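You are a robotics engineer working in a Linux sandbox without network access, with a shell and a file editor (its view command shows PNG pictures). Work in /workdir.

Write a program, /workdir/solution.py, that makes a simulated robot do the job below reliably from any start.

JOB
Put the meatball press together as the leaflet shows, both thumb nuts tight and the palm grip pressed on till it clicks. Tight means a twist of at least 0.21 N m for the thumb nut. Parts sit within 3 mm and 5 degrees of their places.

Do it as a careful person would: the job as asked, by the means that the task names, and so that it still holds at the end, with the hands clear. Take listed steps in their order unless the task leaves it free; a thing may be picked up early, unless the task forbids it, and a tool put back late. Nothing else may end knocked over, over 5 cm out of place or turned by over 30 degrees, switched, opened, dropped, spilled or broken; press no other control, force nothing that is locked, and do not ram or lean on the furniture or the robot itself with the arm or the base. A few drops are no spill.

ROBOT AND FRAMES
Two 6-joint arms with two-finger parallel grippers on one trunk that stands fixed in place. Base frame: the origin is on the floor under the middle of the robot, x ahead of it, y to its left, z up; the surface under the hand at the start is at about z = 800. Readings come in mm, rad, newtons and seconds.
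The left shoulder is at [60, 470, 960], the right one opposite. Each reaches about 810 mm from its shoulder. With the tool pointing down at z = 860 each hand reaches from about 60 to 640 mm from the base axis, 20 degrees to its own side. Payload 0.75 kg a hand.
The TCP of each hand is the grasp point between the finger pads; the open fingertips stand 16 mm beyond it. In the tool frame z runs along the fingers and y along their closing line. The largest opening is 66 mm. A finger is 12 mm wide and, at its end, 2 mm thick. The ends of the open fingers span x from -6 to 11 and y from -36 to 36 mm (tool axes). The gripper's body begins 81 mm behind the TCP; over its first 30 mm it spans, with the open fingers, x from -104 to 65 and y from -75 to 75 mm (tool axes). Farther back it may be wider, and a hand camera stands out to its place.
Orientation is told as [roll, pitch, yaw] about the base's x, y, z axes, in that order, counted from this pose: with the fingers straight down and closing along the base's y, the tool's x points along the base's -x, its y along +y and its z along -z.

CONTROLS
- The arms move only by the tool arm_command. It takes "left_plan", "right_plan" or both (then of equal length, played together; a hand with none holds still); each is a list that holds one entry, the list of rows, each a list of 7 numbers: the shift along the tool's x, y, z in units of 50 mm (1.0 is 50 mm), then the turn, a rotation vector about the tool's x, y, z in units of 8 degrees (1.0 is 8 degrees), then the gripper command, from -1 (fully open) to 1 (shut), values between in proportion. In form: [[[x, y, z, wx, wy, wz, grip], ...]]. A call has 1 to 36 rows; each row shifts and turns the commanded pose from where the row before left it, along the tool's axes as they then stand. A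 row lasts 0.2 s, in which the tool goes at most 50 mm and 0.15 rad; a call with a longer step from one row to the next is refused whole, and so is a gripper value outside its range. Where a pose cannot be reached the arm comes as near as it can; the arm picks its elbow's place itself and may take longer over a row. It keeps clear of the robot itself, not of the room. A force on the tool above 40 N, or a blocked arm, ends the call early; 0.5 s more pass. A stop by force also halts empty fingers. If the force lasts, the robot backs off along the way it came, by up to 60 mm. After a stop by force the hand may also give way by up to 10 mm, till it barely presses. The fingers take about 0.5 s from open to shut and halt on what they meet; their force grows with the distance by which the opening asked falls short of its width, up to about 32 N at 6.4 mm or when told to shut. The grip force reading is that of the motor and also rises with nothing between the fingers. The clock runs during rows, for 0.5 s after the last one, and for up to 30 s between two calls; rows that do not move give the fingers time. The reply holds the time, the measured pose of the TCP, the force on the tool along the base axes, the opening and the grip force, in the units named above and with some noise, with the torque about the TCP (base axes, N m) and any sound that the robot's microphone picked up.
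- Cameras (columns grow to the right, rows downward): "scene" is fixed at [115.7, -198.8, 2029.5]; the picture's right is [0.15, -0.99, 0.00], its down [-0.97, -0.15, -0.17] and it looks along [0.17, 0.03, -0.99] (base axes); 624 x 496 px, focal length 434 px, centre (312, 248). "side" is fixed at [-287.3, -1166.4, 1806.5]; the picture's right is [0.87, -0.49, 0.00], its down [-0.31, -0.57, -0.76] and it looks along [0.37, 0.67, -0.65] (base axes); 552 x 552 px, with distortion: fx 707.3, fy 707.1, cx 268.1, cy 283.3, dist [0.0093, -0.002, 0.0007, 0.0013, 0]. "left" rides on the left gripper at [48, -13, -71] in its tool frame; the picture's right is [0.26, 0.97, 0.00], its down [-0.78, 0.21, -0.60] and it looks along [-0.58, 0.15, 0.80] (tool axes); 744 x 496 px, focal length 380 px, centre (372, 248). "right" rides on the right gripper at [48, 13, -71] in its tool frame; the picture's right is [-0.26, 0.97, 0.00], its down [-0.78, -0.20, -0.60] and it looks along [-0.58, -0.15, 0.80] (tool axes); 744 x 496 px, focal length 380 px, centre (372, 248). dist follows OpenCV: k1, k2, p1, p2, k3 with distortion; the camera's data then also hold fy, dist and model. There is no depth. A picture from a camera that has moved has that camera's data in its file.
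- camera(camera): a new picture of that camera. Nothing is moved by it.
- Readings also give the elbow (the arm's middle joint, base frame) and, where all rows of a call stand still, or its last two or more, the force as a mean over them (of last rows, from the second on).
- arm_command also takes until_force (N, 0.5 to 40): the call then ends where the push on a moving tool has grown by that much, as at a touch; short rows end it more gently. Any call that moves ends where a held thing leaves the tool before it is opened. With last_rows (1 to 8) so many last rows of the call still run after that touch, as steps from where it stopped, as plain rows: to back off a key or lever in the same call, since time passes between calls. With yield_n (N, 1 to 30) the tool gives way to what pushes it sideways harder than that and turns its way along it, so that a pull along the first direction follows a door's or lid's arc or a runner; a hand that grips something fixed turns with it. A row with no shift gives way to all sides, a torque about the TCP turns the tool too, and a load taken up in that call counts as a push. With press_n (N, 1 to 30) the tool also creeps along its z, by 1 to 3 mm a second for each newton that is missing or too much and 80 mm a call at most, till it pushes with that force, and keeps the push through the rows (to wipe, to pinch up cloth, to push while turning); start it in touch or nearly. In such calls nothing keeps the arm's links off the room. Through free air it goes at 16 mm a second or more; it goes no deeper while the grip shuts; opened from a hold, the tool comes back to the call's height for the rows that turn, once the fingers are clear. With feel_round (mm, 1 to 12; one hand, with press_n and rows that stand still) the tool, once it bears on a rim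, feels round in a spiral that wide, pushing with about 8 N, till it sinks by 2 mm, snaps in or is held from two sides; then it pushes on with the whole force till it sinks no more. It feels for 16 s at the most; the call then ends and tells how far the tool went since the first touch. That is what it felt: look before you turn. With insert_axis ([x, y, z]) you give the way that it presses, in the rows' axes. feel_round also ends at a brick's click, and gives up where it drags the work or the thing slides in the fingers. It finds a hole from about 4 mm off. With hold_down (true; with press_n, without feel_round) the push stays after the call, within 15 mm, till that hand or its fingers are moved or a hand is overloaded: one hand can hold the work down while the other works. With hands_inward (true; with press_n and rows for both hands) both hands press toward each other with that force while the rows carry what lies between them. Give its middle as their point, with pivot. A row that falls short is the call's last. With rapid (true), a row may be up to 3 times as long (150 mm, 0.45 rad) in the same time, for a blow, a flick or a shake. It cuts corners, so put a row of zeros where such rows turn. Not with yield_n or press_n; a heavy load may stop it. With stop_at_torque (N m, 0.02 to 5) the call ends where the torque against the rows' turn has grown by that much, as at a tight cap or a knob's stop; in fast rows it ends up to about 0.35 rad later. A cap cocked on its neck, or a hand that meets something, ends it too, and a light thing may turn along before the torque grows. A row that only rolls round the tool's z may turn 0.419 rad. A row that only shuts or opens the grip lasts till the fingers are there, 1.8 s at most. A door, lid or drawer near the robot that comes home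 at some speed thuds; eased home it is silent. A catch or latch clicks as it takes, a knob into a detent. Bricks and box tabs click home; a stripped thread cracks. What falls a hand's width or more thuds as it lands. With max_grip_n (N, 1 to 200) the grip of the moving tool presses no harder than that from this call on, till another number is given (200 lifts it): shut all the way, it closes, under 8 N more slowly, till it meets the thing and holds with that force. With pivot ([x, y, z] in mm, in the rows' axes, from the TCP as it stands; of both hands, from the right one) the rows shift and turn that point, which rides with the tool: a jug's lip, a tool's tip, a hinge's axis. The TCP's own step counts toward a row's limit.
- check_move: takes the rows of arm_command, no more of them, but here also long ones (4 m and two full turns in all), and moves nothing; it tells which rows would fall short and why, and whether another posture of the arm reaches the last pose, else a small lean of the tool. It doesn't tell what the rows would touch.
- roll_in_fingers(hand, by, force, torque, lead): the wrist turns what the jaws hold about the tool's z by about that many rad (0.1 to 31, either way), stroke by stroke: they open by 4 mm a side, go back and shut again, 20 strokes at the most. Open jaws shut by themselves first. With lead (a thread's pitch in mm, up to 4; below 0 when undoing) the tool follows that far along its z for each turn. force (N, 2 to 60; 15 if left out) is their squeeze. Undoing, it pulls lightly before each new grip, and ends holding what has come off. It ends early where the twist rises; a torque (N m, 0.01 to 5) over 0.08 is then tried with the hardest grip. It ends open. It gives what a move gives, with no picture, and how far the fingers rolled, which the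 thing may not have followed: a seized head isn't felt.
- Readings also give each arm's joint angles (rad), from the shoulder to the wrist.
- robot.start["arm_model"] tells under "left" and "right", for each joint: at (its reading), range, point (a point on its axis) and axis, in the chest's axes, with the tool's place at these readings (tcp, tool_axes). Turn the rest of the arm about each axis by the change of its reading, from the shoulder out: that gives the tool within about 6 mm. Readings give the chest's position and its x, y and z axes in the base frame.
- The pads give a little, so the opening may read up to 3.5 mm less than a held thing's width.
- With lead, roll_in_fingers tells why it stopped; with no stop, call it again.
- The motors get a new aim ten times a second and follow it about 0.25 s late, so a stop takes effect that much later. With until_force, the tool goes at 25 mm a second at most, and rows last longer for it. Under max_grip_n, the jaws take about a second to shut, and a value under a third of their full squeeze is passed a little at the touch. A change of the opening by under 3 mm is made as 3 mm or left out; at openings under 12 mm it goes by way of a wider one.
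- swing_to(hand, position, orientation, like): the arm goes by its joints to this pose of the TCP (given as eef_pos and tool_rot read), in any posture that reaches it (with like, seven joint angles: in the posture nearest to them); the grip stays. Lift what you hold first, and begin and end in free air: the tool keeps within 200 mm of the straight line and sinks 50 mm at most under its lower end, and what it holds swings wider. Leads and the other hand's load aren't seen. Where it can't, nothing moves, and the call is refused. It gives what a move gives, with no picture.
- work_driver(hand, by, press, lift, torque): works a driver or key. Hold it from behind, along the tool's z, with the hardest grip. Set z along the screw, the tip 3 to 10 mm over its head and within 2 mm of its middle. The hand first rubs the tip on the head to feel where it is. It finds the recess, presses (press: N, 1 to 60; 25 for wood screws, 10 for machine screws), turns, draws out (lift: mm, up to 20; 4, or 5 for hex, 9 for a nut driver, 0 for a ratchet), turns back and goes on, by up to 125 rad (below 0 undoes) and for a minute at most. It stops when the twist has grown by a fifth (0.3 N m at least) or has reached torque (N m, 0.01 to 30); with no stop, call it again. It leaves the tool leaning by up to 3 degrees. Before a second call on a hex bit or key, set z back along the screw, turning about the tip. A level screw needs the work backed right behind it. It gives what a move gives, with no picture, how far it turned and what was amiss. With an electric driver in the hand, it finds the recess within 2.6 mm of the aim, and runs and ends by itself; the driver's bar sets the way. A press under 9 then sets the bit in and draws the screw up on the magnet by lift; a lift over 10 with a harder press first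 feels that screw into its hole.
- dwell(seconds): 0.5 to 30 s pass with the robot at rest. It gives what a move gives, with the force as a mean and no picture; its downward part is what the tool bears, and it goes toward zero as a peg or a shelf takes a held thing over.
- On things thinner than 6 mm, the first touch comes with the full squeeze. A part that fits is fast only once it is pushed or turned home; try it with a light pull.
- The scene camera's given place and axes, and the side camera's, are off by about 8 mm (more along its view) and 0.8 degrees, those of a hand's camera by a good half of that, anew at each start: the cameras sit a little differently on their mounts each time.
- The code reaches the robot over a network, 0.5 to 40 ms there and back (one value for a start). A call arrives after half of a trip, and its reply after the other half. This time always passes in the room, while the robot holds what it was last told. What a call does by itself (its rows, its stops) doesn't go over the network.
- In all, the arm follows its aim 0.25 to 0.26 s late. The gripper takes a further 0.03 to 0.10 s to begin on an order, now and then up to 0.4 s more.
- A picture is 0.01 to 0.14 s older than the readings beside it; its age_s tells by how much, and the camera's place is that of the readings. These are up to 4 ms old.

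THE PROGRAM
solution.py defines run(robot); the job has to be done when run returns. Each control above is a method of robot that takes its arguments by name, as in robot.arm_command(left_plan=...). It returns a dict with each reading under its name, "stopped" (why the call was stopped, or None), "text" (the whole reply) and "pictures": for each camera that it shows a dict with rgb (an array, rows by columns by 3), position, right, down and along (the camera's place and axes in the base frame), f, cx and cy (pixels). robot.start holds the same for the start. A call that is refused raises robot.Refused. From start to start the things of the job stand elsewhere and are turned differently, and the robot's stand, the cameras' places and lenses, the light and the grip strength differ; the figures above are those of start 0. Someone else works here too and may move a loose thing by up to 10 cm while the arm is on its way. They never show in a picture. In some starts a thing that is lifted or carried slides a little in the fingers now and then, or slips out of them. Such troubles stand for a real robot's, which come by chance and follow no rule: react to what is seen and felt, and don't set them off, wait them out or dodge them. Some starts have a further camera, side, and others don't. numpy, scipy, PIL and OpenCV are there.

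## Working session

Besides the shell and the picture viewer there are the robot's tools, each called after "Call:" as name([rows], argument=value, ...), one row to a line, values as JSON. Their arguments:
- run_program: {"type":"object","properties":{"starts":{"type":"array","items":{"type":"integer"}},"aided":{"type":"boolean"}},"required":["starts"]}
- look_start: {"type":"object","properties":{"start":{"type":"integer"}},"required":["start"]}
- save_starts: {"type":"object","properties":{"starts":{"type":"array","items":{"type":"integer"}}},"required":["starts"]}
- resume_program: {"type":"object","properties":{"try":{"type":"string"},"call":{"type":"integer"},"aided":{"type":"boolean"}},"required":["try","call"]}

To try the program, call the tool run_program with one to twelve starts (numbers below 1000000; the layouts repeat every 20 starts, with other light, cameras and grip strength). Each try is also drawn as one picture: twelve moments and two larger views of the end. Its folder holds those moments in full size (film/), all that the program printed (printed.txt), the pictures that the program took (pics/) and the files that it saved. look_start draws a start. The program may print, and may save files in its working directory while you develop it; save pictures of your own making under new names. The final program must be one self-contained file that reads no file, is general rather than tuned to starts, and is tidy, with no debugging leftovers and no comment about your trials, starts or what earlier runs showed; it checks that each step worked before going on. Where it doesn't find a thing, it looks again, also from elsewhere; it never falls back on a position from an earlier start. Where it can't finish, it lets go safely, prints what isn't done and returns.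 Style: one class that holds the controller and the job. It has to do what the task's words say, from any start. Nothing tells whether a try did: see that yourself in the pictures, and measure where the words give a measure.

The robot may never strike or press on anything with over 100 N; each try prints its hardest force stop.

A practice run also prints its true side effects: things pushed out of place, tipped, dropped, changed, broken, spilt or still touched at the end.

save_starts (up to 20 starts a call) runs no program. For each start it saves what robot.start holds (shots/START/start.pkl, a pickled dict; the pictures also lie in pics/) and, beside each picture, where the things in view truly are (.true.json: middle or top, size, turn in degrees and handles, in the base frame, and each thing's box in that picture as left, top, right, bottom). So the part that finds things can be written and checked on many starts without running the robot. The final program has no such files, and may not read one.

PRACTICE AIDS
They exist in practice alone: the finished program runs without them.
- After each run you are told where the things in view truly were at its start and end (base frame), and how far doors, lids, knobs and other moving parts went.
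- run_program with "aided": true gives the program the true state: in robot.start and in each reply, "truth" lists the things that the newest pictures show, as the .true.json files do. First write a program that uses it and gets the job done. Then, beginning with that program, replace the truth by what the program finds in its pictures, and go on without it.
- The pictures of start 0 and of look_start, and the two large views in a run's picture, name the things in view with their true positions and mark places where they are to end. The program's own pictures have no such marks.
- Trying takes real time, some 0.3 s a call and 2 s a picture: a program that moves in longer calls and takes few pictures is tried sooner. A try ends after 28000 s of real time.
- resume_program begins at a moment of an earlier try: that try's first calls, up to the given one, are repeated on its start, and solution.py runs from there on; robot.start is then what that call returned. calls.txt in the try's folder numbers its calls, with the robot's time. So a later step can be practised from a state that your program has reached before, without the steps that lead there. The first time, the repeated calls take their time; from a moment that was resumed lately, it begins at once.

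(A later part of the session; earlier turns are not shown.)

View /workdir/v/scene0.png

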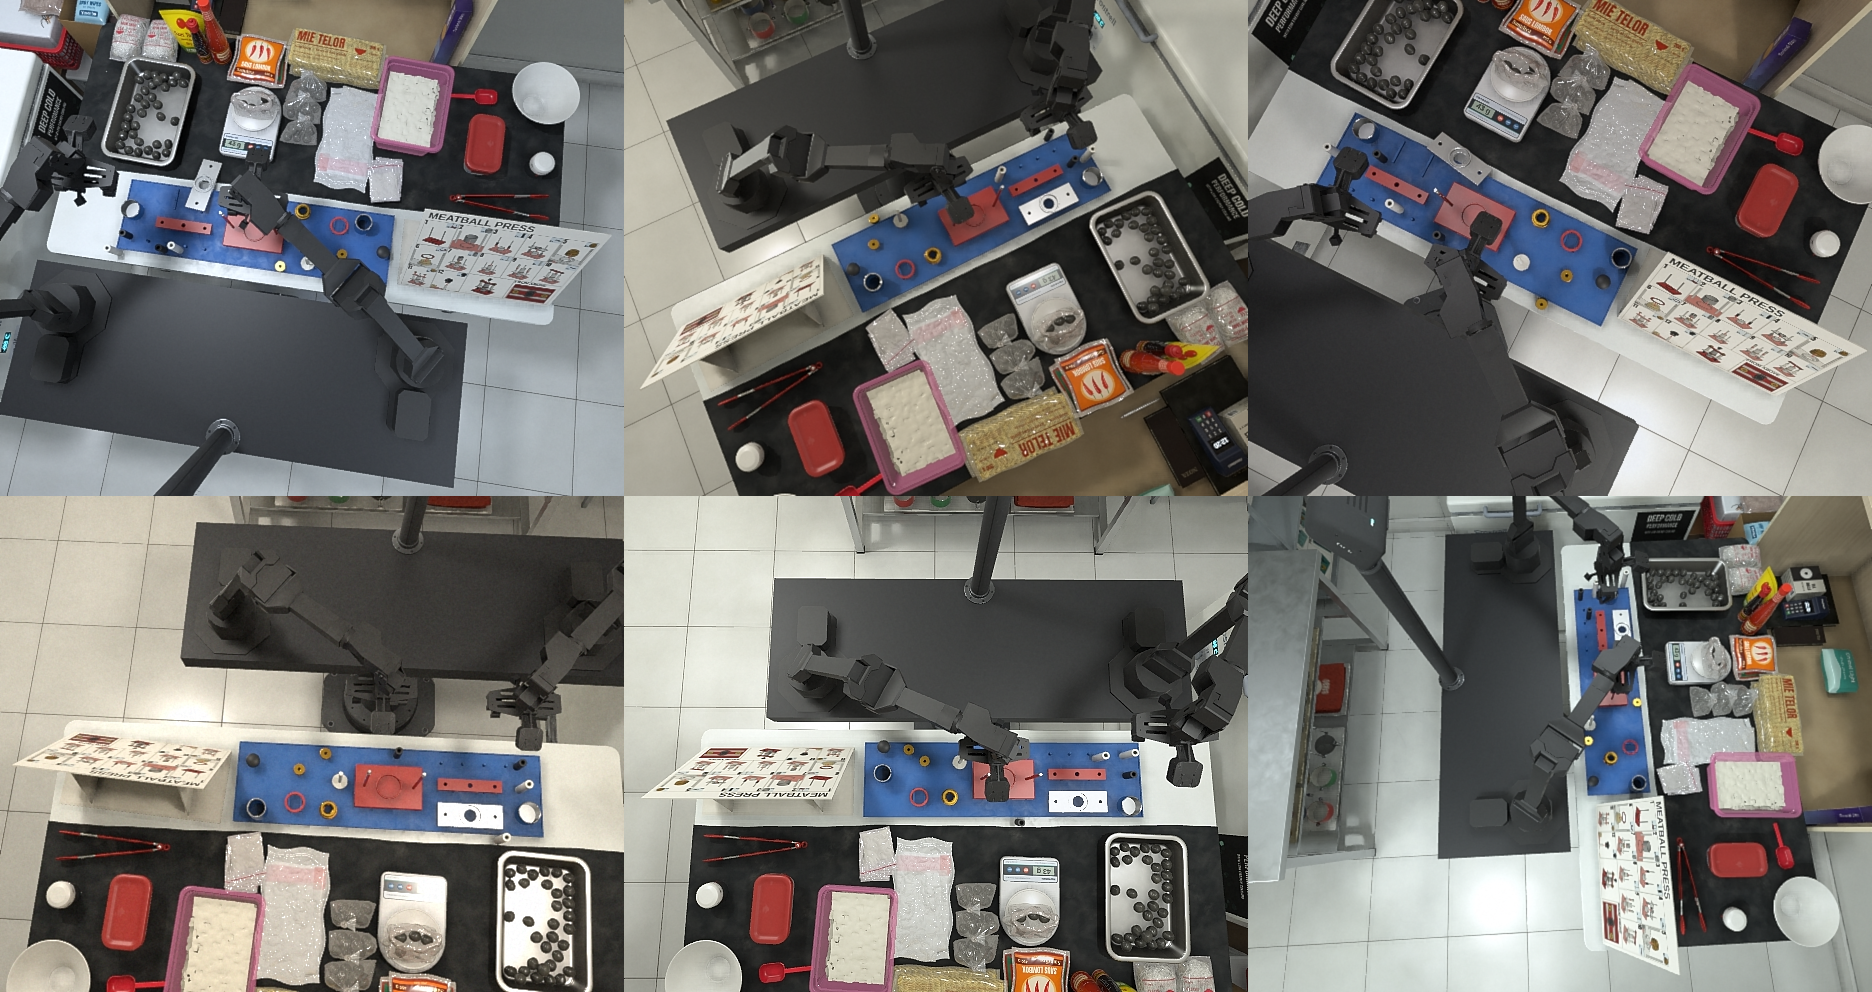

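View /workdir/v/a.png

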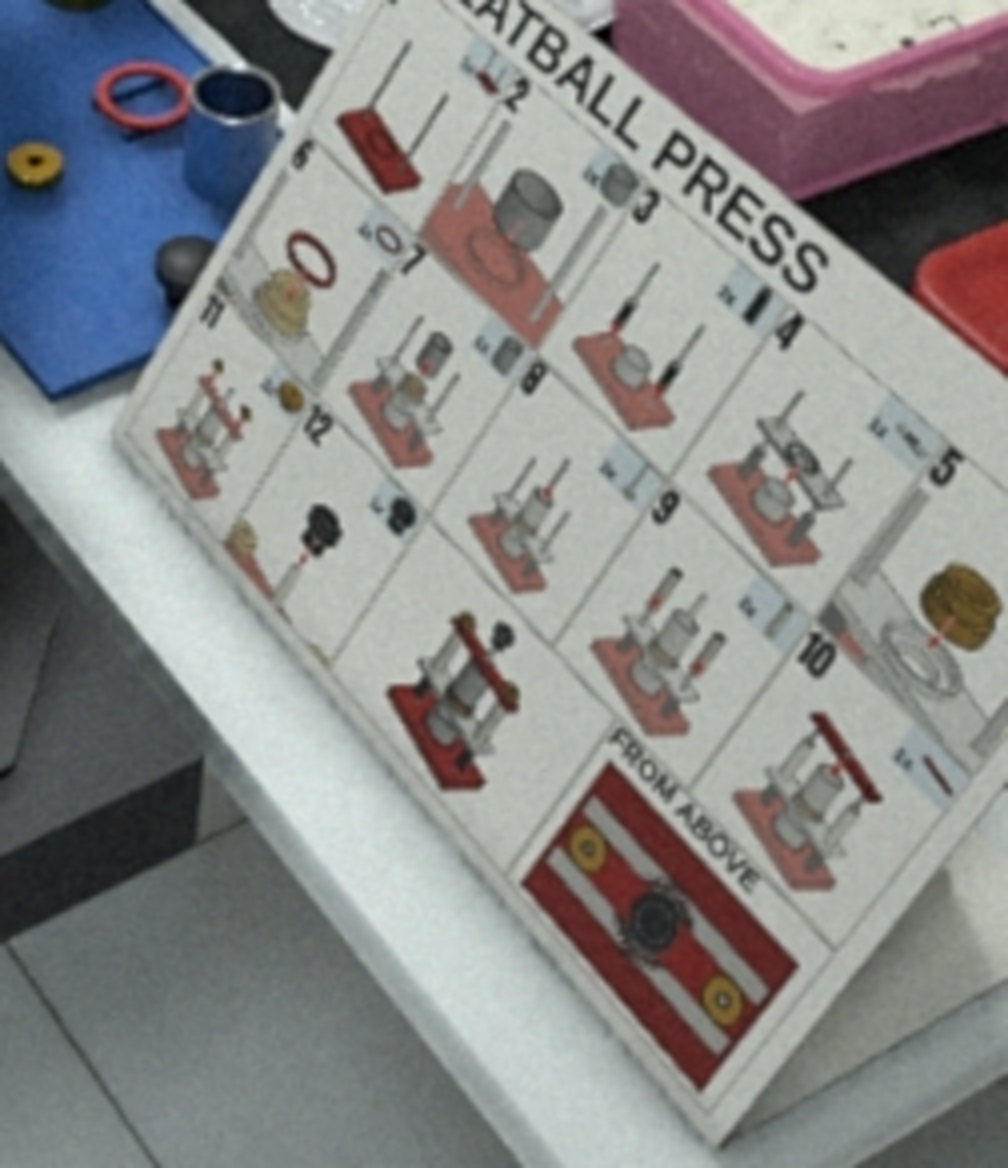

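```bash
cd /workdir; python3 -c "
import json,glob,collections,pickle
T=collections.defaultdict(list)
for s in range(20):
    seen={}
    for f in glob.glob(f'shots/{s}/pics/*.true.json'):
        for t in json.load(open(f))['things']:
            seen[(t['name'],tuple(t['centre']))]=t
    for t in seen.values(): T[t['name']].append((s,t))
for n,l in T.items():
    print(n)
    for s,t in l: print('   ',s,t['centre'],t['size'],t['yaw'],t['tilt'],t['foot_top_z'],{k:v for k,v in t.items() if k not in ('name','centre','size','yaw','tilt','foot_top_z','box')} or '')
"
```

```text
catch cup
    0 [357.0, 371.0, 827.0] [54.0, 53.0, 36.0] 151.0 0 [809.0, 845.0] 
    1 [448.0, 408.0, 827.0] [54.0, 53.0, 36.0] -90.0 0 [809.0, 845.0] 
    2 [520.0, 296.0, 827.0] [54.0, 53.0, 36.0] -32.0 0 [809.0, 845.0] 
    3 [548.0, 308.0, 827.0] [54.0, 53.0, 36.0] -90.0 0 [809.0, 845.0] 
    4 [422.0, 406.0, 827.0] [54.0, 53.0, 36.0] 36.0 0 [809.0, 845.0] 
    5 [378.0, 306.0, 827.0] [54.0, 53.0, 36.0] -176.0 0 [809.0, 845.0] 
    6 [463.0, 319.0, 827.0] [54.0, 53.0, 36.0] -122.0 0 [809.0, 845.0] 
    7 [398.0, 308.0, 827.0] [54.0, 53.0, 36.0] -90.0 0 [809.0, 845.0] 
    8 [398.0, 358.0, 827.0] [54.0, 53.0, 36.0] -90.0 0 [809.0, 845.0] 
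    9 [465.0, 411.0, 827.0] [54.0, 53.0, 36.0] 117.0 0 [809.0, 845.0] 
    10 [498.0, 358.0, 827.0] [54.0, 53.0, 36.0] -90.0 0 [809.0, 845.0] 
    11 [448.0, 358.0, 827.0] [54.0, 53.0, 36.0] -90.0 0 [809.0, 845.0] 
    12 [398.0, 308.0, 827.0] [54.0, 53.0, 36.0] -90.0 0 [809.0, 845.0] 
    13 [498.0, 308.0, 827.0] [54.0, 53.0, 36.0] -90.0 0 [809.0, 845.0] 
    14 [462.0, 356.0, 827.0] [54.0, 53.0, 36.0] -69.0 0 [809.0, 845.0] 
    15 [448.0, 308.0, 827.0] [54.0, 53.0, 36.0] -90.0 0 [809.0, 845.0] 
    16 [498.0, 408.0, 827.0] [54.0, 53.0, 36.0] -90.0 0 [809.0, 845.0] 
    17 [398.0, 358.0, 827.0] [54.0, 53.0, 36.0] -90.0 0 [809.0, 845.0] 
    18 [427.0, 364.0, 827.0] [54.0, 53.0, 36.0] 86.0 0 [809.0, 845.0] 
    19 [548.0, 308.0, 827.0] [54.0, 53.0, 36.0] -90.0 0 [809.0, 845.0] 
cradle plate
    0 [463.0, 184.0, 821.0] [160.0, 58.0, 15.0] 174.0 9 [800.0, 842.0] 
    1 [460.0, 267.0, 824.0] [160.0, 58.0, 15.0] -90.0 0 [817.0, 832.0] 
    2 [561.0, 63.0, 818.0] [160.0, 58.0, 15.0] 79.0 14 [800.0, 835.0] 
    3 [560.0, 167.0, 824.0] [160.0, 58.0, 15.0] -90.0 0 [817.0, 832.0] 
    4 [410.0, 267.0, 824.0] [160.0, 58.0, 15.0] -90.0 0 [817.0, 832.0] 
    5 [410.0, 167.0, 824.0] [160.0, 58.0, 15.0] -90.0 0 [817.0, 832.0] 
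    6 [460.0, 167.0, 824.0] [160.0, 58.0, 15.0] -90.0 0 [817.0, 832.0] 
    7 [410.0, 167.0, 824.0] [160.0, 58.0, 15.0] -90.0 0 [817.0, 832.0] 
    8 [410.0, 217.0, 824.0] [160.0, 58.0, 15.0] -90.0 0 [817.0, 832.0] 
    9 [510.0, 267.0, 824.0] [160.0, 58.0, 15.0] -90.0 0 [817.0, 832.0] 
    10 [510.0, 217.0, 824.0] [160.0, 58.0, 15.0] -90.0 0 [817.0, 832.0] 
    11 [460.0, 217.0, 824.0] [160.0, 58.0, 15.0] -90.0 0 [817.0, 832.0] 
    12 [410.0, 167.0, 824.0] [160.0, 58.0, 15.0] -90.0 0 [817.0, 832.0] 
    13 [510.0, 167.0, 824.0] [160.0, 58.0, 15.0] -90.0 0 [817.0, 832.0] 
    14 [490.0, 217.0, 824.0] [160.0, 58.0, 15.0] -90.0 0 [817.0, 832.0] 
    15 [460.0, 167.0, 824.0] [160.0, 58.0, 15.0] -90.0 0 [817.0, 832.0] 
    16 [524.0, 258.0, 824.0] [160.0, 58.0, 15.0] 100.0 0 [817.0, 832.0] 
    17 [410.0, 217.0, 824.0] [160.0, 58.0, 15.0] -90.0 0 [817.0, 832.0] 
    18 [460.0, 217.0, 824.0] [160.0, 58.0, 15.0] -90.0 0 [817.0, 832.0] 
    19 [560.0, 167.0, 824.0] [160.0, 58.0, 15.0] -90.0 0 [817.0, 832.0] 
brass die
    0 [424.0, -114.0, 822.0] [46.0, 45.0, 27.0] -161.0 0 [809.0, 836.0] 
    1 [448.0, -88.0, 822.0] [46.0, 45.0, 27.0] -90.0 0 [809.0, 836.0] 
    2 [515.0, -183.0, 822.0] [46.0, 45.0, 27.0] 116.0 0 [809.0, 836.0] 
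    3 [563.0, -188.0, 822.0] [46.0, 45.0, 27.0] 1.0 0 [809.0, 836.0] 
    4 [398.0, -88.0, 822.0] [46.0, 45.0, 27.0] -90.0 0 [809.0, 836.0] 
    5 [328.0, -308.0, 822.0] [46.0, 45.0, 27.0] 16.0 0 [809.0, 836.0] 
    6 [416.0, -182.0, 822.0] [46.0, 45.0, 27.0] -159.0 0 [809.0, 836.0] 
    7 [425.0, -186.0, 822.0] [46.0, 45.0, 27.0] 23.0 0 [809.0, 836.0] 
    8 [398.0, -138.0, 822.0] [46.0, 45.0, 27.0] -90.0 0 [809.0, 836.0] 
    9 [468.0, -87.0, 822.0] [46.0, 45.0, 27.0] -5.0 0 [809.0, 836.0] 
    10 [498.0, -127.0, 822.0] [46.0, 45.0, 27.0] -135.0 0 [809.0, 836.0] 
    11 [375.0, -220.0, 822.0] [46.0, 45.0, 27.0] 56.0 0 [809.0, 836.0] 
    12 [414.0, -175.0, 822.0] [46.0, 45.0, 27.0] -124.0 0 [809.0, 836.0] 
    13 [474.0, -206.0, 822.0] [46.0, 45.0, 27.0] 90.0 0 [809.0, 836.0] 
    14 [497.0, -127.0, 822.0] [46.0, 45.0, 27.0] -43.0 0 [809.0, 836.0] 
    15 [448.0, -188.0, 822.0] [46.0, 45.0, 27.0] -90.0 0 [809.0, 836.0] 
    16 [498.0, -88.0, 822.0] [46.0, 45.0, 27.0] -90.0 0 [809.0, 836.0] 
    17 [398.0, -138.0, 822.0] [46.0, 45.0, 27.0] -90.0 0 [809.0, 836.0] 
    18 [448.0, -138.0, 822.0] [46.0, 45.0, 27.0] -90.0 0 [809.0, 836.0] 
    19 [506.0, -189.0, 822.0] [46.0, 45.0, 27.0] 99.0 0 [809.0, 836.0] 
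seal ring
    0 [398.0, -223.0, 819.0] [51.0, 50.0, 5.0] -90.0 0 [817.0, 822.0] 
    1 [448.0, -173.0, 819.0] [51.0, 50.0, 5.0] -90.0 0 [817.0, 822.0] 
    2 [498.0, -273.0, 819.0] [51.0, 50.0, 5.0] -90.0 0 [817.0, 822.0] 
    3 [548.0, -273.0, 819.0] [51.0, 50.0, 5.0] -90.0 0 [817.0, 822.0] 
    4 [398.0, -173.0, 819.0] [51.0, 50.0, 5.0] -90.0 0 [817.0, 822.0] 
    5 [398.0, -273.0, 819.0] [51.0, 50.0, 5.0] -90.0 0 [817.0, 822.0] 
    6 [448.0, -273.0, 819.0] [51.0, 50.0, 5.0] -90.0 0 [817.0, 822.0] 
    7 [398.0, -273.0, 819.0] [51.0, 50.0, 5.0] -90.0 0 [817.0, 822.0] 
    8 [398.0, -223.0, 819.0] [51.0, 50.0, 5.0] -90.0 0 [817.0, 822.0] 
    9 [498.0, -173.0, 819.0] [51.0, 50.0, 5.0] -90.0 0 [817.0, 822.0] 
    10 [498.0, -223.0, 819.0] [51.0, 50.0, 5.0] -90.0 0 [817.0, 822.0] 
    11 [448.0, -223.0, 819.0] [51.0, 50.0, 5.0] -90.0 0 [817.0, 822.0] 
    12 [398.0, -273.0, 819.0] [51.0, 50.0, 5.0] -90.0 0 [817.0, 822.0] 
    13 [498.0, -273.0, 819.0] [51.0, 50.0, 5.0] -90.0 0 [817.0, 822.0] 
    14 [478.0, -223.0, 819.0] [51.0, 50.0, 5.0] -90.0 0 [817.0, 822.0] 
    15 [448.0, -273.0, 819.0] [51.0, 50.0, 5.0] -90.0 0 [817.0, 822.0] 
    16 [498.0, -173.0, 819.0] [51.0, 50.0, 5.0] -90.0 0 [817.0, 822.0] 
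    17 [398.0, -223.0, 819.0] [51.0, 50.0, 5.0] -90.0 0 [817.0, 822.0] 
    18 [448.0, -223.0, 819.0] [51.0, 50.0, 5.0] -90.0 0 [817.0, 822.0] 
    19 [548.0, -273.0, 819.0] [51.0, 50.0, 5.0] -90.0 0 [817.0, 822.0] 
press barrel
    0 [407.0, -288.0, 838.0] [47.0, 46.0, 58.0] -177.0 0 [809.0, 867.0] 
    1 [448.0, -263.0, 838.0] [47.0, 46.0, 58.0] -90.0 0 [809.0, 867.0] 
    2 [508.0, -396.0, 838.0] [47.0, 46.0, 58.0] 98.0 0 [809.0, 867.0] 
    3 [574.0, -364.0, 838.0] [47.0, 46.0, 58.0] 89.0 0 [809.0, 867.0] 
    4 [335.0, -270.0, 838.0] [47.0, 46.0, 58.0] -30.0 0 [809.0, 867.0] 
    5 [405.0, -399.0, 838.0] [47.0, 46.0, 58.0] 83.0 0 [809.0, 867.0] 
    6 [431.0, -369.0, 838.0] [47.0, 46.0, 58.0] -78.0 0 [809.0, 867.0] 
    7 [379.0, -348.0, 838.0] [47.0, 46.0, 58.0] -148.0 0 [809.0, 867.0] 
    8 [380.0, -330.0, 838.0] [47.0, 46.0, 58.0] -73.0 0 [809.0, 867.0] 
    9 [513.0, -273.0, 838.0] [47.0, 46.0, 58.0] 35.0 0 [809.0, 867.0] 
    10 [430.0, -345.0, 838.0] [47.0, 46.0, 58.0] -84.0 0 [809.0, 867.0] 
    11 [450.0, -349.0, 838.0] [47.0, 46.0, 58.0] -150.0 0 [809.0, 867.0] 
    12 [424.0, -344.0, 838.0] [47.0, 46.0, 58.0] 57.0 0 [809.0, 867.0] 
    13 [485.0, -382.0, 838.0] [47.0, 46.0, 58.0] 92.0 0 [809.0, 867.0] 
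    14 [454.0, -311.0, 838.0] [47.0, 46.0, 58.0] 78.0 0 [809.0, 867.0] 
    15 [355.0, -267.0, 838.0] [47.0, 46.0, 58.0] -94.0 0 [809.0, 867.0] 
    16 [498.0, -263.0, 838.0] [47.0, 46.0, 58.0] -90.0 0 [809.0, 867.0] 
    17 [399.0, -334.0, 838.0] [47.0, 46.0, 58.0] 79.0 0 [809.0, 867.0] 
    18 [429.0, -312.0, 838.0] [47.0, 46.0, 58.0] 167.0 0 [809.0, 867.0] 
    19 [565.0, -337.0, 838.0] [47.0, 46.0, 58.0] 0.0 0 [809.0, 867.0] 
press plunger
    0 [278.0, -150.0, 863.0] [39.0, 39.0, 108.0] 158.0 0 [809.0, 917.0] 
    1 [320.0, -126.0, 863.0] [39.0, 39.0, 108.0] -19.0 0 [809.0, 917.0] 
    2 [398.0, -188.0, 863.0] [39.0, 39.0, 108.0] -90.0 0 [809.0, 917.0] 
    3 [489.0, -162.0, 863.0] [39.0, 39.0, 108.0] 163.0 0 [809.0, 917.0] 
    4 [301.0, -60.0, 863.0] [39.0, 39.0, 108.0] 75.0 0 [809.0, 917.0] 
    5 [267.0, -188.0, 863.0] [39.0, 39.0, 108.0] -94.0 0 [809.0, 917.0] 
    6 [348.0, -188.0, 863.0] [39.0, 39.0, 108.0] -90.0 0 [809.0, 917.0] 
    7 [278.0, -163.0, 863.0] [39.0, 39.0, 108.0] 65.0 0 [809.0, 917.0] 
    8 [326.0, -131.0, 863.0] [39.0, 39.0, 108.0] -149.0 0 [809.0, 917.0] 
    9 [398.0, -88.0, 863.0] [39.0, 39.0, 108.0] -90.0 0 [809.0, 917.0] 
    10 [398.0, -138.0, 863.0] [39.0, 39.0, 108.0] -90.0 0 [809.0, 917.0] 
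    11 [390.0, -153.0, 863.0] [39.0, 39.0, 108.0] 0.0 0 [809.0, 917.0] 
    12 [279.0, -269.0, 863.0] [39.0, 39.0, 108.0] -14.0 0 [809.0, 917.0] 
    13 [398.0, -188.0, 863.0] [39.0, 39.0, 108.0] -90.0 0 [809.0, 917.0] 
    14 [390.0, -280.0, 863.0] [39.0, 39.0, 108.0] -175.0 0 [809.0, 917.0] 
    15 [376.0, -163.0, 863.0] [39.0, 39.0, 108.0] 58.0 0 [809.0, 917.0] 
    16 [428.0, -88.0, 863.0] [39.0, 39.0, 108.0] -120.0 0 [809.0, 917.0] 
    17 [304.0, -156.0, 863.0] [39.0, 39.0, 108.0] -171.0 0 [809.0, 917.0] 
    18 [341.0, -123.0, 863.0] [39.0, 39.0, 108.0] 127.0 0 [809.0, 917.0] 
    19 [448.0, -188.0, 863.0] [39.0, 39.0, 108.0] -90.0 0 [809.0, 917.0] 
bridge bar
    0 [334.0, 217.0, 822.0] [160.0, 30.0, 10.0] -90.0 0 [817.0, 827.0] 
    1 [384.0, 267.0, 822.0] [160.0, 30.0, 10.0] -90.0 0 [817.0, 827.0] 
    2 [434.0, 167.0, 822.0] [160.0, 30.0, 10.0] -90.0 0 [817.0, 827.0] 
    3 [484.0, 167.0, 822.0] [160.0, 30.0, 10.0] -90.0 0 [817.0, 827.0] 
    4 [334.0, 267.0, 822.0] [160.0, 30.0, 10.0] -90.0 0 [817.0, 827.0] 
    5 [334.0, 167.0, 822.0] [160.0, 30.0, 10.0] -90.0 0 [817.0, 827.0] 
    6 [384.0, 167.0, 822.0] [160.0, 30.0, 10.0] -90.0 0 [817.0, 827.0] 
    7 [334.0, 167.0, 822.0] [160.0, 30.0, 10.0] -90.0 0 [817.0, 827.0] 
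    8 [334.0, 217.0, 822.0] [160.0, 30.0, 10.0] -90.0 0 [817.0, 827.0] 
    9 [434.0, 267.0, 822.0] [160.0, 30.0, 10.0] -90.0 0 [817.0, 827.0] 
    10 [434.0, 217.0, 822.0] [160.0, 30.0, 10.0] -90.0 0 [817.0, 827.0] 
    11 [384.0, 217.0, 822.0] [160.0, 30.0, 10.0] -90.0 0 [817.0, 827.0] 
    12 [334.0, 167.0, 822.0] [160.0, 30.0, 10.0] -90.0 0 [817.0, 827.0] 
    13 [434.0, 167.0, 822.0] [160.0, 30.0, 10.0] -90.0 0 [817.0, 827.0] 
    14 [414.0, 217.0, 822.0] [160.0, 30.0, 10.0] -90.0 0 [817.0, 827.0] 
    15 [384.0, 167.0, 822.0] [160.0, 30.0, 10.0] -90.0 0 [817.0, 827.0] 
    16 [434.0, 267.0, 822.0] [160.0, 30.0, 10.0] -90.0 0 [817.0, 827.0] 
    17 [334.0, 217.0, 822.0] [160.0, 30.0, 10.0] -90.0 0 [817.0, 827.0] 
    18 [384.0, 217.0, 822.0] [160.0, 30.0, 10.0] -90.0 0 [817.0, 827.0] 
    19 [484.0, 167.0, 822.0] [160.0, 30.0, 10.0] -90.0 0 [817.0, 827.0] 
short spacer
    0 [283.0, 370.0, 835.0] [20.0, 20.0, 52.0] 48.0 0 [809.0, 861.0] 
    0 [257.0, 262.0, 835.0] [20.0, 20.0, 52.0] 59.0 0 [809.0, 861.0] 
    1 [281.0, 366.0, 826.0] [20.0, 20.0, 52.0] 76.0 0 [800.0, 852.0] 
    1 [384.0, 383.0, 835.0] [20.0, 20.0, 52.0] -95.0 0 [809.0, 861.0] 
    2 [367.0, 15.0, 835.0] [20.0, 20.0, 52.0] -104.0 0 [809.0, 861.0] 
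    2 [477.0, 232.0, 835.0] [20.0, 20.0, 52.0] 159.0 0 [809.0, 861.0] 
    3 [411.0, -17.0, 835.0] [20.0, 20.0, 52.0] -20.0 0 [809.0, 861.0] 
    3 [426.0, 291.0, 835.0] [20.0, 20.0, 52.0] 111.0 0 [809.0, 861.0] 
    4 [467.0, 103.0, 826.0] [20.0, 20.0, 52.0] 156.0 0 [800.0, 852.0] 
    4 [337.0, 410.0, 835.0] [20.0, 20.0, 52.0] 124.0 0 [809.0, 861.0] 
    5 [292.0, 231.0, 835.0] [20.0, 20.0, 52.0] 138.0 0 [809.0, 861.0] 
    5 [266.0, 312.0, 835.0] [20.0, 20.0, 52.0] -35.0 0 [809.0, 861.0] 
    6 [313.0, -58.0, 835.0] [20.0, 20.0, 52.0] -98.0 0 [809.0, 861.0] 
    6 [328.0, 240.0, 835.0] [20.0, 20.0, 52.0] -111.0 0 [809.0, 861.0] 
    7 [334.0, -182.0, 835.0] [20.0, 20.0, 52.0] -72.0 0 [809.0, 861.0] 
    7 [330.0, 333.0, 835.0] [20.0, 20.0, 52.0] 45.0 0 [809.0, 861.0] 
    8 [267.0, -10.0, 835.0] [20.0, 20.0, 52.0] -118.0 0 [809.0, 861.0] 
    8 [292.0, 368.0, 835.0] [20.0, 20.0, 52.0] 88.0 0 [809.0, 861.0] 
    9 [329.0, 59.0, 826.0] [20.0, 20.0, 52.0] 67.0 0 [800.0, 852.0] 
    9 [372.0, 325.0, 835.0] [20.0, 20.0, 52.0] 11.0 0 [809.0, 861.0] 
    10 [369.0, 112.0, 835.0] [20.0, 20.0, 52.0] -175.0 0 [809.0, 861.0] 
    10 [359.0, 155.0, 835.0] [20.0, 20.0, 52.0] 180.0 0 [809.0, 861.0] 
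    11 [280.0, 140.0, 826.0] [20.0, 20.0, 52.0] -97.0 0 [800.0, 852.0] 
    11 [315.0, 193.0, 835.0] [20.0, 20.0, 52.0] -176.0 0 [809.0, 861.0] 
    12 [276.0, 97.0, 835.0] [20.0, 20.0, 52.0] -90.0 0 [809.0, 861.0] 
    12 [275.0, 311.0, 835.0] [20.0, 20.0, 52.0] 113.0 0 [809.0, 861.0] 
    13 [532.0, -30.0, 835.0] [20.0, 20.0, 52.0] -137.0 0 [809.0, 861.0] 
    13 [375.0, 152.0, 835.0] [20.0, 20.0, 52.0] -126.0 0 [809.0, 861.0] 
    14 [355.0, 220.0, 835.0] [20.0, 20.0, 52.0] -64.0 0 [809.0, 861.0] 
    14 [400.0, 333.0, 835.0] [20.0, 20.0, 52.0] 121.0 0 [809.0, 861.0] 
    15 [323.0, 277.0, 835.0] [20.0, 20.0, 52.0] -100.0 0 [809.0, 861.0] 
    15 [312.0, 93.0, 835.0] [20.0, 20.0, 52.0] 47.0 0 [809.0, 861.0] 
    16 [391.0, 316.0, 835.0] [20.0, 20.0, 52.0] 157.0 0 [809.0, 861.0] 
    16 [420.0, 388.0, 835.0] [20.0, 20.0, 52.0] -41.0 0 [809.0, 861.0] 
    17 [229.0, 147.0, 826.0] [20.0, 20.0, 52.0] 112.0 0 [800.0, 852.0] 
    17 [439.0, 102.0, 835.0] [20.0, 20.0, 52.0] -167.0 0 [809.0, 861.0] 
    18 [308.0, 60.0, 835.0] [20.0, 20.0, 52.0] 109.0 0 [809.0, 861.0] 
    18 [308.0, 148.0, 835.0] [20.0, 20.0, 52.0] -122.0 0 [809.0, 861.0] 
    19 [483.0, 281.0, 835.0] [20.0, 20.0, 52.0] -61.0 0 [809.0, 861.0] 
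    19 [428.0, 242.0, 835.0] [20.0, 20.0, 52.0] -115.0 0 [809.0, 861.0] 
long spacer
    0 [233.0, 393.0, 839.0] [20.0, 20.0, 79.0] 22.0 0 [800.0, 879.0] 
    0 [264.0, 218.0, 848.0] [20.0, 20.0, 79.0] -136.0 0 [809.0, 888.0] 
    1 [387.0, 426.0, 848.0] [20.0, 20.0, 79.0] -138.0 0 [809.0, 888.0] 
    1 [331.0, 177.0, 848.0] [20.0, 20.0, 79.0] -110.0 0 [809.0, 888.0] 
    2 [438.0, 330.0, 848.0] [20.0, 20.0, 79.0] -78.0 0 [809.0, 888.0] 
    2 [384.0, 138.0, 848.0] [20.0, 20.0, 79.0] 155.0 0 [809.0, 888.0] 
    3 [616.0, 240.0, 839.0] [20.0, 20.0, 79.0] -92.0 0 [800.0, 879.0] 
    3 [486.0, 295.0, 848.0] [20.0, 20.0, 79.0] -121.0 0 [809.0, 888.0] 
    4 [289.0, 326.0, 848.0] [20.0, 20.0, 79.0] -77.0 0 [809.0, 888.0] 
    4 [281.0, 405.0, 848.0] [20.0, 20.0, 79.0] -115.0 0 [809.0, 888.0] 
    5 [434.0, 366.0, 839.0] [20.0, 20.0, 79.0] -19.0 0 [800.0, 879.0] 
    5 [320.0, 324.0, 848.0] [20.0, 20.0, 79.0] -25.0 0 [809.0, 888.0] 
    6 [318.0, 170.0, 848.0] [20.0, 20.0, 79.0] 25.0 0 [809.0, 888.0] 
    6 [356.0, 301.0, 848.0] [20.0, 20.0, 79.0] 130.0 0 [809.0, 888.0] 
    7 [231.0, 104.0, 839.0] [20.0, 20.0, 79.0] -102.0 0 [800.0, 879.0] 
    7 [344.0, 275.0, 848.0] [20.0, 20.0, 79.0] 59.0 0 [809.0, 888.0] 
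    8 [258.0, 179.0, 848.0] [20.0, 20.0, 79.0] -22.0 0 [809.0, 888.0] 
    8 [267.0, 131.0, 848.0] [20.0, 20.0, 79.0] 136.0 0 [809.0, 888.0] 
    9 [394.0, 406.0, 848.0] [20.0, 20.0, 79.0] -90.0 0 [809.0, 888.0] 
    9 [365.0, 280.0, 848.0] [20.0, 20.0, 79.0] -16.0 0 [809.0, 888.0] 
    10 [406.0, 358.0, 848.0] [20.0, 20.0, 79.0] -120.0 0 [809.0, 888.0] 
    10 [357.0, 196.0, 848.0] [20.0, 20.0, 79.0] 159.0 0 [809.0, 888.0] 
    11 [374.0, 330.0, 848.0] [20.0, 20.0, 79.0] -23.0 0 [809.0, 888.0] 
    11 [309.0, 331.0, 848.0] [20.0, 20.0, 79.0] -113.0 0 [809.0, 888.0] 
    12 [266.0, -64.0, 848.0] [20.0, 20.0, 79.0] -99.0 0 [809.0, 888.0] 
    12 [326.0, 335.0, 848.0] [20.0, 20.0, 79.0] 133.0 0 [809.0, 888.0] 
    13 [539.0, -81.0, 848.0] [20.0, 20.0, 79.0] -73.0 0 [809.0, 888.0] 
    13 [427.0, 294.0, 848.0] [20.0, 20.0, 79.0] -67.0 0 [809.0, 888.0] 
    14 [561.0, 340.0, 839.0] [20.0, 20.0, 79.0] -94.0 0 [800.0, 879.0] 
    14 [362.0, 384.0, 848.0] [20.0, 20.0, 79.0] -148.0 0 [809.0, 888.0] 
    15 [483.0, 32.0, 848.0] [20.0, 20.0, 79.0] 176.0 0 [809.0, 888.0] 
    15 [368.0, 277.0, 848.0] [20.0, 20.0, 79.0] 64.0 0 [809.0, 888.0] 
    16 [330.0, 419.0, 839.0] [20.0, 20.0, 79.0] -6.0 0 [800.0, 879.0] 
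    16 [360.0, 236.0, 848.0] [20.0, 20.0, 79.0] 117.0 0 [809.0, 888.0] 
    17 [292.0, 159.0, 848.0] [20.0, 20.0, 79.0] -36.0 0 [809.0, 888.0] 
    17 [435.0, 40.0, 848.0] [20.0, 20.0, 79.0] -163.0 0 [809.0, 888.0] 
    18 [516.0, 170.0, 839.0] [20.0, 20.0, 79.0] 169.0 0 [800.0, 879.0] 
    18 [497.0, 412.0, 839.0] [20.0, 20.0, 79.0] 115.0 0 [800.0, 879.0] 
    19 [410.0, 49.0, 848.0] [20.0, 20.0, 79.0] -67.0 0 [809.0, 888.0] 
    19 [423.0, 291.0, 848.0] [20.0, 20.0, 79.0] -69.0 0 [809.0, 888.0] 
thumb nut
    0 [317.0, -242.0, 816.0] [30.0, 29.0, 15.0] -46.0 0 [809.0, 824.0] 
    0 [258.0, -75.0, 816.0] [30.0, 29.0, 15.0] -68.0 0 [809.0, 824.0] 
    1 [282.0, -190.0, 810.0] [30.0, 29.0, 15.0] 32.0 24 [795.0, 825.0] 
    1 [348.0, -221.0, 816.0] [30.0, 29.0, 15.0] -90.0 0 [809.0, 824.0] 
    2 [332.0, -275.0, 810.0] [30.0, 29.0, 15.0] 38.0 26 [795.0, 825.0] 
    2 [417.0, -300.0, 816.0] [30.0, 29.0, 15.0] -4.0 0 [809.0, 824.0] 
    3 [418.0, -201.0, 816.0] [30.0, 29.0, 15.0] 179.0 0 [809.0, 824.0] 
    3 [463.0, -267.0, 816.0] [30.0, 29.0, 15.0] 166.0 0 [809.0, 824.0] 
    4 [298.0, -158.0, 816.0] [30.0, 29.0, 15.0] -90.0 0 [809.0, 824.0] 
    4 [266.0, -203.0, 816.0] [30.0, 29.0, 15.0] -173.0 0 [809.0, 824.0] 
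    5 [437.0, -115.0, 816.0] [30.0, 29.0, 15.0] 35.0 0 [809.0, 824.0] 
    5 [257.0, -244.0, 816.0] [30.0, 29.0, 15.0] -82.0 0 [809.0, 824.0] 
    6 [339.0, -284.0, 816.0] [30.0, 29.0, 15.0] -117.0 0 [809.0, 824.0] 
    6 [394.0, -256.0, 816.0] [30.0, 29.0, 15.0] -173.0 0 [809.0, 824.0] 
    7 [232.0, 0.0, 810.0] [30.0, 29.0, 15.0] -105.0 23 [796.0, 824.0] 
    7 [261.0, -311.0, 816.0] [30.0, 29.0, 15.0] -123.0 0 [809.0, 824.0] 
    8 [318.0, -285.0, 816.0] [30.0, 29.0, 15.0] -173.0 0 [809.0, 824.0] 
    8 [465.0, -222.0, 810.0] [30.0, 29.0, 15.0] 168.0 23 [796.0, 825.0] 
    9 [439.0, -200.0, 816.0] [30.0, 29.0, 15.0] 126.0 0 [809.0, 824.0] 
    9 [332.0, -95.0, 810.0] [30.0, 29.0, 15.0] 153.0 24 [795.0, 825.0] 
    10 [369.0, -198.0, 816.0] [30.0, 29.0, 15.0] 100.0 0 [809.0, 824.0] 
    10 [564.0, -227.0, 810.0] [30.0, 29.0, 15.0] -94.0 24 [796.0, 824.0] 
    11 [518.0, -40.0, 807.0] [30.0, 29.0, 15.0] -153.0 0 [800.0, 815.0] 
    11 [315.0, -267.0, 816.0] [30.0, 29.0, 15.0] 3.0 0 [809.0, 824.0] 
    12 [353.0, -181.0, 816.0] [30.0, 29.0, 15.0] -90.0 0 [809.0, 824.0] 
    12 [260.0, -332.0, 816.0] [30.0, 29.0, 15.0] 60.0 0 [809.0, 824.0] 
    13 [398.0, -258.0, 816.0] [30.0, 29.0, 15.0] -90.0 0 [809.0, 824.0] 
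    13 [420.0, -354.0, 816.0] [30.0, 29.0, 15.0] -6.0 0 [809.0, 824.0] 
    14 [337.0, -257.0, 816.0] [30.0, 29.0, 15.0] 148.0 0 [809.0, 824.0] 
    14 [337.0, -114.0, 816.0] [30.0, 29.0, 15.0] -156.0 0 [809.0, 824.0] 
    15 [367.0, -390.0, 816.0] [30.0, 29.0, 15.0] 8.0 0 [809.0, 824.0] 
    15 [309.0, -73.0, 816.0] [30.0, 29.0, 15.0] 20.0 0 [809.0, 824.0] 
    16 [564.0, -121.0, 810.0] [30.0, 29.0, 15.0] -41.0 22 [795.0, 825.0] 
    16 [398.0, -221.0, 816.0] [30.0, 29.0, 15.0] -90.0 0 [809.0, 824.0] 
    17 [439.0, -49.0, 816.0] [30.0, 29.0, 15.0] -58.0 0 [809.0, 824.0] 
    17 [329.0, -229.0, 816.0] [30.0, 29.0, 15.0] 157.0 0 [809.0, 824.0] 
    18 [316.0, -236.0, 816.0] [30.0, 29.0, 15.0] -172.0 0 [809.0, 824.0] 
    18 [281.0, -150.0, 810.0] [30.0, 29.0, 15.0] 76.0 22 [796.0, 824.0] 
    19 [456.0, -322.0, 816.0] [30.0, 29.0, 15.0] 15.0 0 [809.0, 824.0] 
    19 [407.0, -133.0, 816.0] [30.0, 29.0, 15.0] -25.0 0 [809.0, 824.0] 
palm grip
    0 [338.0, -354.0, 825.0] [36.0, 36.0, 32.0] -45.0 0 [809.0, 841.0] 
    1 [388.0, -299.0, 825.0] [36.0, 36.0, 32.0] -7.0 0 [809.0, 841.0] 
    2 [441.0, -384.0, 825.0] [36.0, 36.0, 32.0] -89.0 0 [809.0, 841.0] 
    3 [448.0, -386.0, 825.0] [36.0, 36.0, 32.0] -90.0 0 [809.0, 841.0] 
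    4 [259.0, -272.0, 825.0] [36.0, 36.0, 32.0] 20.0 0 [809.0, 841.0] 
    5 [263.0, -383.0, 825.0] [36.0, 36.0, 32.0] 127.0 0 [809.0, 841.0] 
    6 [328.0, -407.0, 825.0] [36.0, 36.0, 32.0] 9.0 0 [809.0, 841.0] 
    7 [298.0, -386.0, 825.0] [36.0, 36.0, 32.0] -90.0 0 [809.0, 841.0] 
    8 [264.0, -267.0, 825.0] [36.0, 36.0, 32.0] 174.0 0 [809.0, 841.0] 
    9 [426.0, -259.0, 825.0] [36.0, 36.0, 32.0] 167.0 0 [809.0, 841.0] 
    10 [368.0, -298.0, 825.0] [36.0, 36.0, 32.0] -176.0 0 [809.0, 841.0] 
    11 [348.0, -336.0, 825.0] [36.0, 36.0, 32.0] -90.0 0 [809.0, 841.0] 
    12 [330.0, -381.0, 825.0] [36.0, 36.0, 32.0] 149.0 0 [809.0, 841.0] 
    13 [364.0, -411.0, 825.0] [36.0, 36.0, 32.0] -110.0 0 [809.0, 841.0] 
    14 [353.0, -198.0, 825.0] [36.0, 36.0, 32.0] 27.0 0 [809.0, 841.0] 
    15 [335.0, -334.0, 825.0] [36.0, 36.0, 32.0] 93.0 0 [809.0, 841.0] 
    16 [416.0, -305.0, 825.0] [36.0, 36.0, 32.0] -56.0 0 [809.0, 841.0] 
    17 [288.0, -309.0, 825.0] [36.0, 36.0, 32.0] -145.0 0 [809.0, 841.0] 
    18 [321.0, -318.0, 825.0] [36.0, 36.0, 32.0] -173.0 0 [809.0, 841.0] 
    19 [409.0, -398.0, 825.0] [36.0, 36.0, 32.0] 52.0 0 [809.0, 841.0] 
press base
    0 [348.0, 12.0, 902.0] [170.0, 110.0, 187.0] -90.0 0 [809.0, 996.0] 
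    1 [398.0, 62.0, 902.0] [170.0, 110.0, 187.0] -90.0 0 [809.0, 996.0] 
    2 [448.0, -38.0, 902.0] [170.0, 110.0, 187.0] -90.0 0 [809.0, 996.0] 
    3 [498.0, -38.0, 902.0] [170.0, 110.0, 187.0] -90.0 0 [809.0, 996.0] 
    4 [348.0, 62.0, 902.0] [170.0, 110.0, 187.0] -90.0 0 [809.0, 996.0] 
    5 [348.0, -38.0, 902.0] [170.0, 110.0, 187.0] -90.0 0 [809.0, 996.0] 
    6 [398.0, -38.0, 902.0] [170.0, 110.0, 187.0] -90.0 0 [809.0, 996.0] 
    7 [348.0, -38.0, 902.0] [170.0, 110.0, 187.0] -90.0 0 [809.0, 996.0] 
    8 [348.0, 12.0, 902.0] [170.0, 110.0, 187.0] -90.0 0 [809.0, 996.0] 
    9 [448.0, 62.0, 902.0] [170.0, 110.0, 187.0] -90.0 0 [809.0, 996.0] 
    10 [448.0, 12.0, 902.0] [170.0, 110.0, 187.0] -90.0 0 [809.0, 996.0] 
    11 [398.0, 12.0, 902.0] [170.0, 110.0, 187.0] -90.0 0 [809.0, 996.0] 
    12 [348.0, -38.0, 902.0] [170.0, 110.0, 187.0] -90.0 0 [809.0, 996.0] 
    13 [448.0, -38.0, 902.0] [170.0, 110.0, 187.0] -90.0 0 [809.0, 996.0] 
    14 [428.0, 12.0, 902.0] [170.0, 110.0, 187.0] -90.0 0 [809.0, 996.0] 
    15 [398.0, -38.0, 902.0] [170.0, 110.0, 187.0] -90.0 0 [809.0, 996.0] 
    16 [448.0, 62.0, 902.0] [170.0, 110.0, 187.0] -90.0 0 [809.0, 996.0] 
    17 [348.0, 12.0, 902.0] [170.0, 110.0, 187.0] -90.0 0 [809.0, 996.0] 
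    18 [398.0, 12.0, 902.0] [170.0, 110.0, 187.0] -90.0 0 [809.0, 996.0] 
    19 [498.0, -38.0, 902.0] [170.0, 110.0, 187.0] -90.0 0 [809.0, 996.0] 
draining board
    0 [348.0, 12.0, 812.0] [780.0, 210.0, 25.0] -90.0 0 [800.0, 825.0] 
    1 [398.0, 62.0, 812.0] [780.0, 210.0, 25.0] -90.0 0 [800.0, 825.0] 
    2 [448.0, -38.0, 812.0] [780.0, 210.0, 25.0] -90.0 0 [800.0, 825.0] 
    3 [498.0, -38.0, 812.0] [780.0, 210.0, 25.0] -90.0 0 [800.0, 825.0] 
    4 [348.0, 62.0, 812.0] [780.0, 210.0, 25.0] -90.0 0 [800.0, 825.0] 
    5 [348.0, -38.0, 812.0] [780.0, 210.0, 25.0] -90.0 0 [800.0, 825.0] 
    6 [398.0, -38.0, 812.0] [780.0, 210.0, 25.0] -90.0 0 [800.0, 825.0] 
    7 [348.0, -38.0, 812.0] [780.0, 210.0, 25.0] -90.0 0 [800.0, 825.0] 
    8 [348.0, 12.0, 812.0] [780.0, 210.0, 25.0] -90.0 0 [800.0, 825.0] 
    9 [448.0, 62.0, 812.0] [780.0, 210.0, 25.0] -90.0 0 [800.0, 825.0] 
    10 [448.0, 12.0, 812.0] [780.0, 210.0, 25.0] -90.0 0 [800.0, 825.0] 
    11 [398.0, 12.0, 812.0] [780.0, 210.0, 25.0] -90.0 0 [800.0, 825.0] 
    12 [348.0, -38.0, 812.0] [780.0, 210.0, 25.0] -90.0 0 [800.0, 825.0] 
    13 [448.0, -38.0, 812.0] [780.0, 210.0, 25.0] -90.0 0 [800.0, 825.0] 
    14 [428.0, 12.0, 812.0] [780.0, 210.0, 25.0] -90.0 0 [800.0, 825.0] 
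    15 [398.0, -38.0, 812.0] [780.0, 210.0, 25.0] -90.0 0 [800.0, 825.0] 
    16 [448.0, 62.0, 812.0] [780.0, 210.0, 25.0] -90.0 0 [800.0, 825.0] 
    17 [348.0, 12.0, 812.0] [780.0, 210.0, 25.0] -90.0 0 [800.0, 825.0] 
    18 [398.0, 12.0, 812.0] [780.0, 210.0, 25.0] -90.0 0 [800.0, 825.0] 
    19 [498.0, -38.0, 812.0] [780.0, 210.0, 25.0] -90.0 0 [800.0, 825.0] 
```

Call:
look_start(start=3)

```text
time: 0.0
left_eef_pos: [358.9, 213.3, 1029.0]
left_tool_rot: [0.009, 0.012, -0.002]
left_force: [-1.0, 0.1, 0.0]
left_moment: [0.04, 0.03, 0.01]
left_grip_width: 66.0
left_grip_force: 0.0
left_joint angles: [0.709, 0.129, 0.0, 1.511, 0.002, 1.517, 0.705]
left_elbow: [134.1, 406.0, 1250.0]
right_eef_pos: [339.6, -92.2, 1028.3]
right_tool_rot: [-0.014, 0.01, 0.005]
right_force: [0.0, 0.0, 0.2]
right_moment: [0.02, 0.02, 0.0]
right_grip_width: 66.0
right_grip_force: 0.0
right_joint angles: [0.934, 0.41, 0.0, 1.107, 0.0, 1.642, 0.927]
right_elbow: [163.9, -329.9, 1212.0]
chest position: [0.0, -0.1, 960.2]
chest axes: [[1.0, 0.0, 0.0], [0.0, 1.0, 0.0], [0.0, 0.0, 1.0]]
pictures: runs/002_start3/pics/000_scene.png, runs/002_start3/pics/000_right.png, runs/002_start3/pics/000_left.png, runs/002_start3/pics/000_side.png
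```

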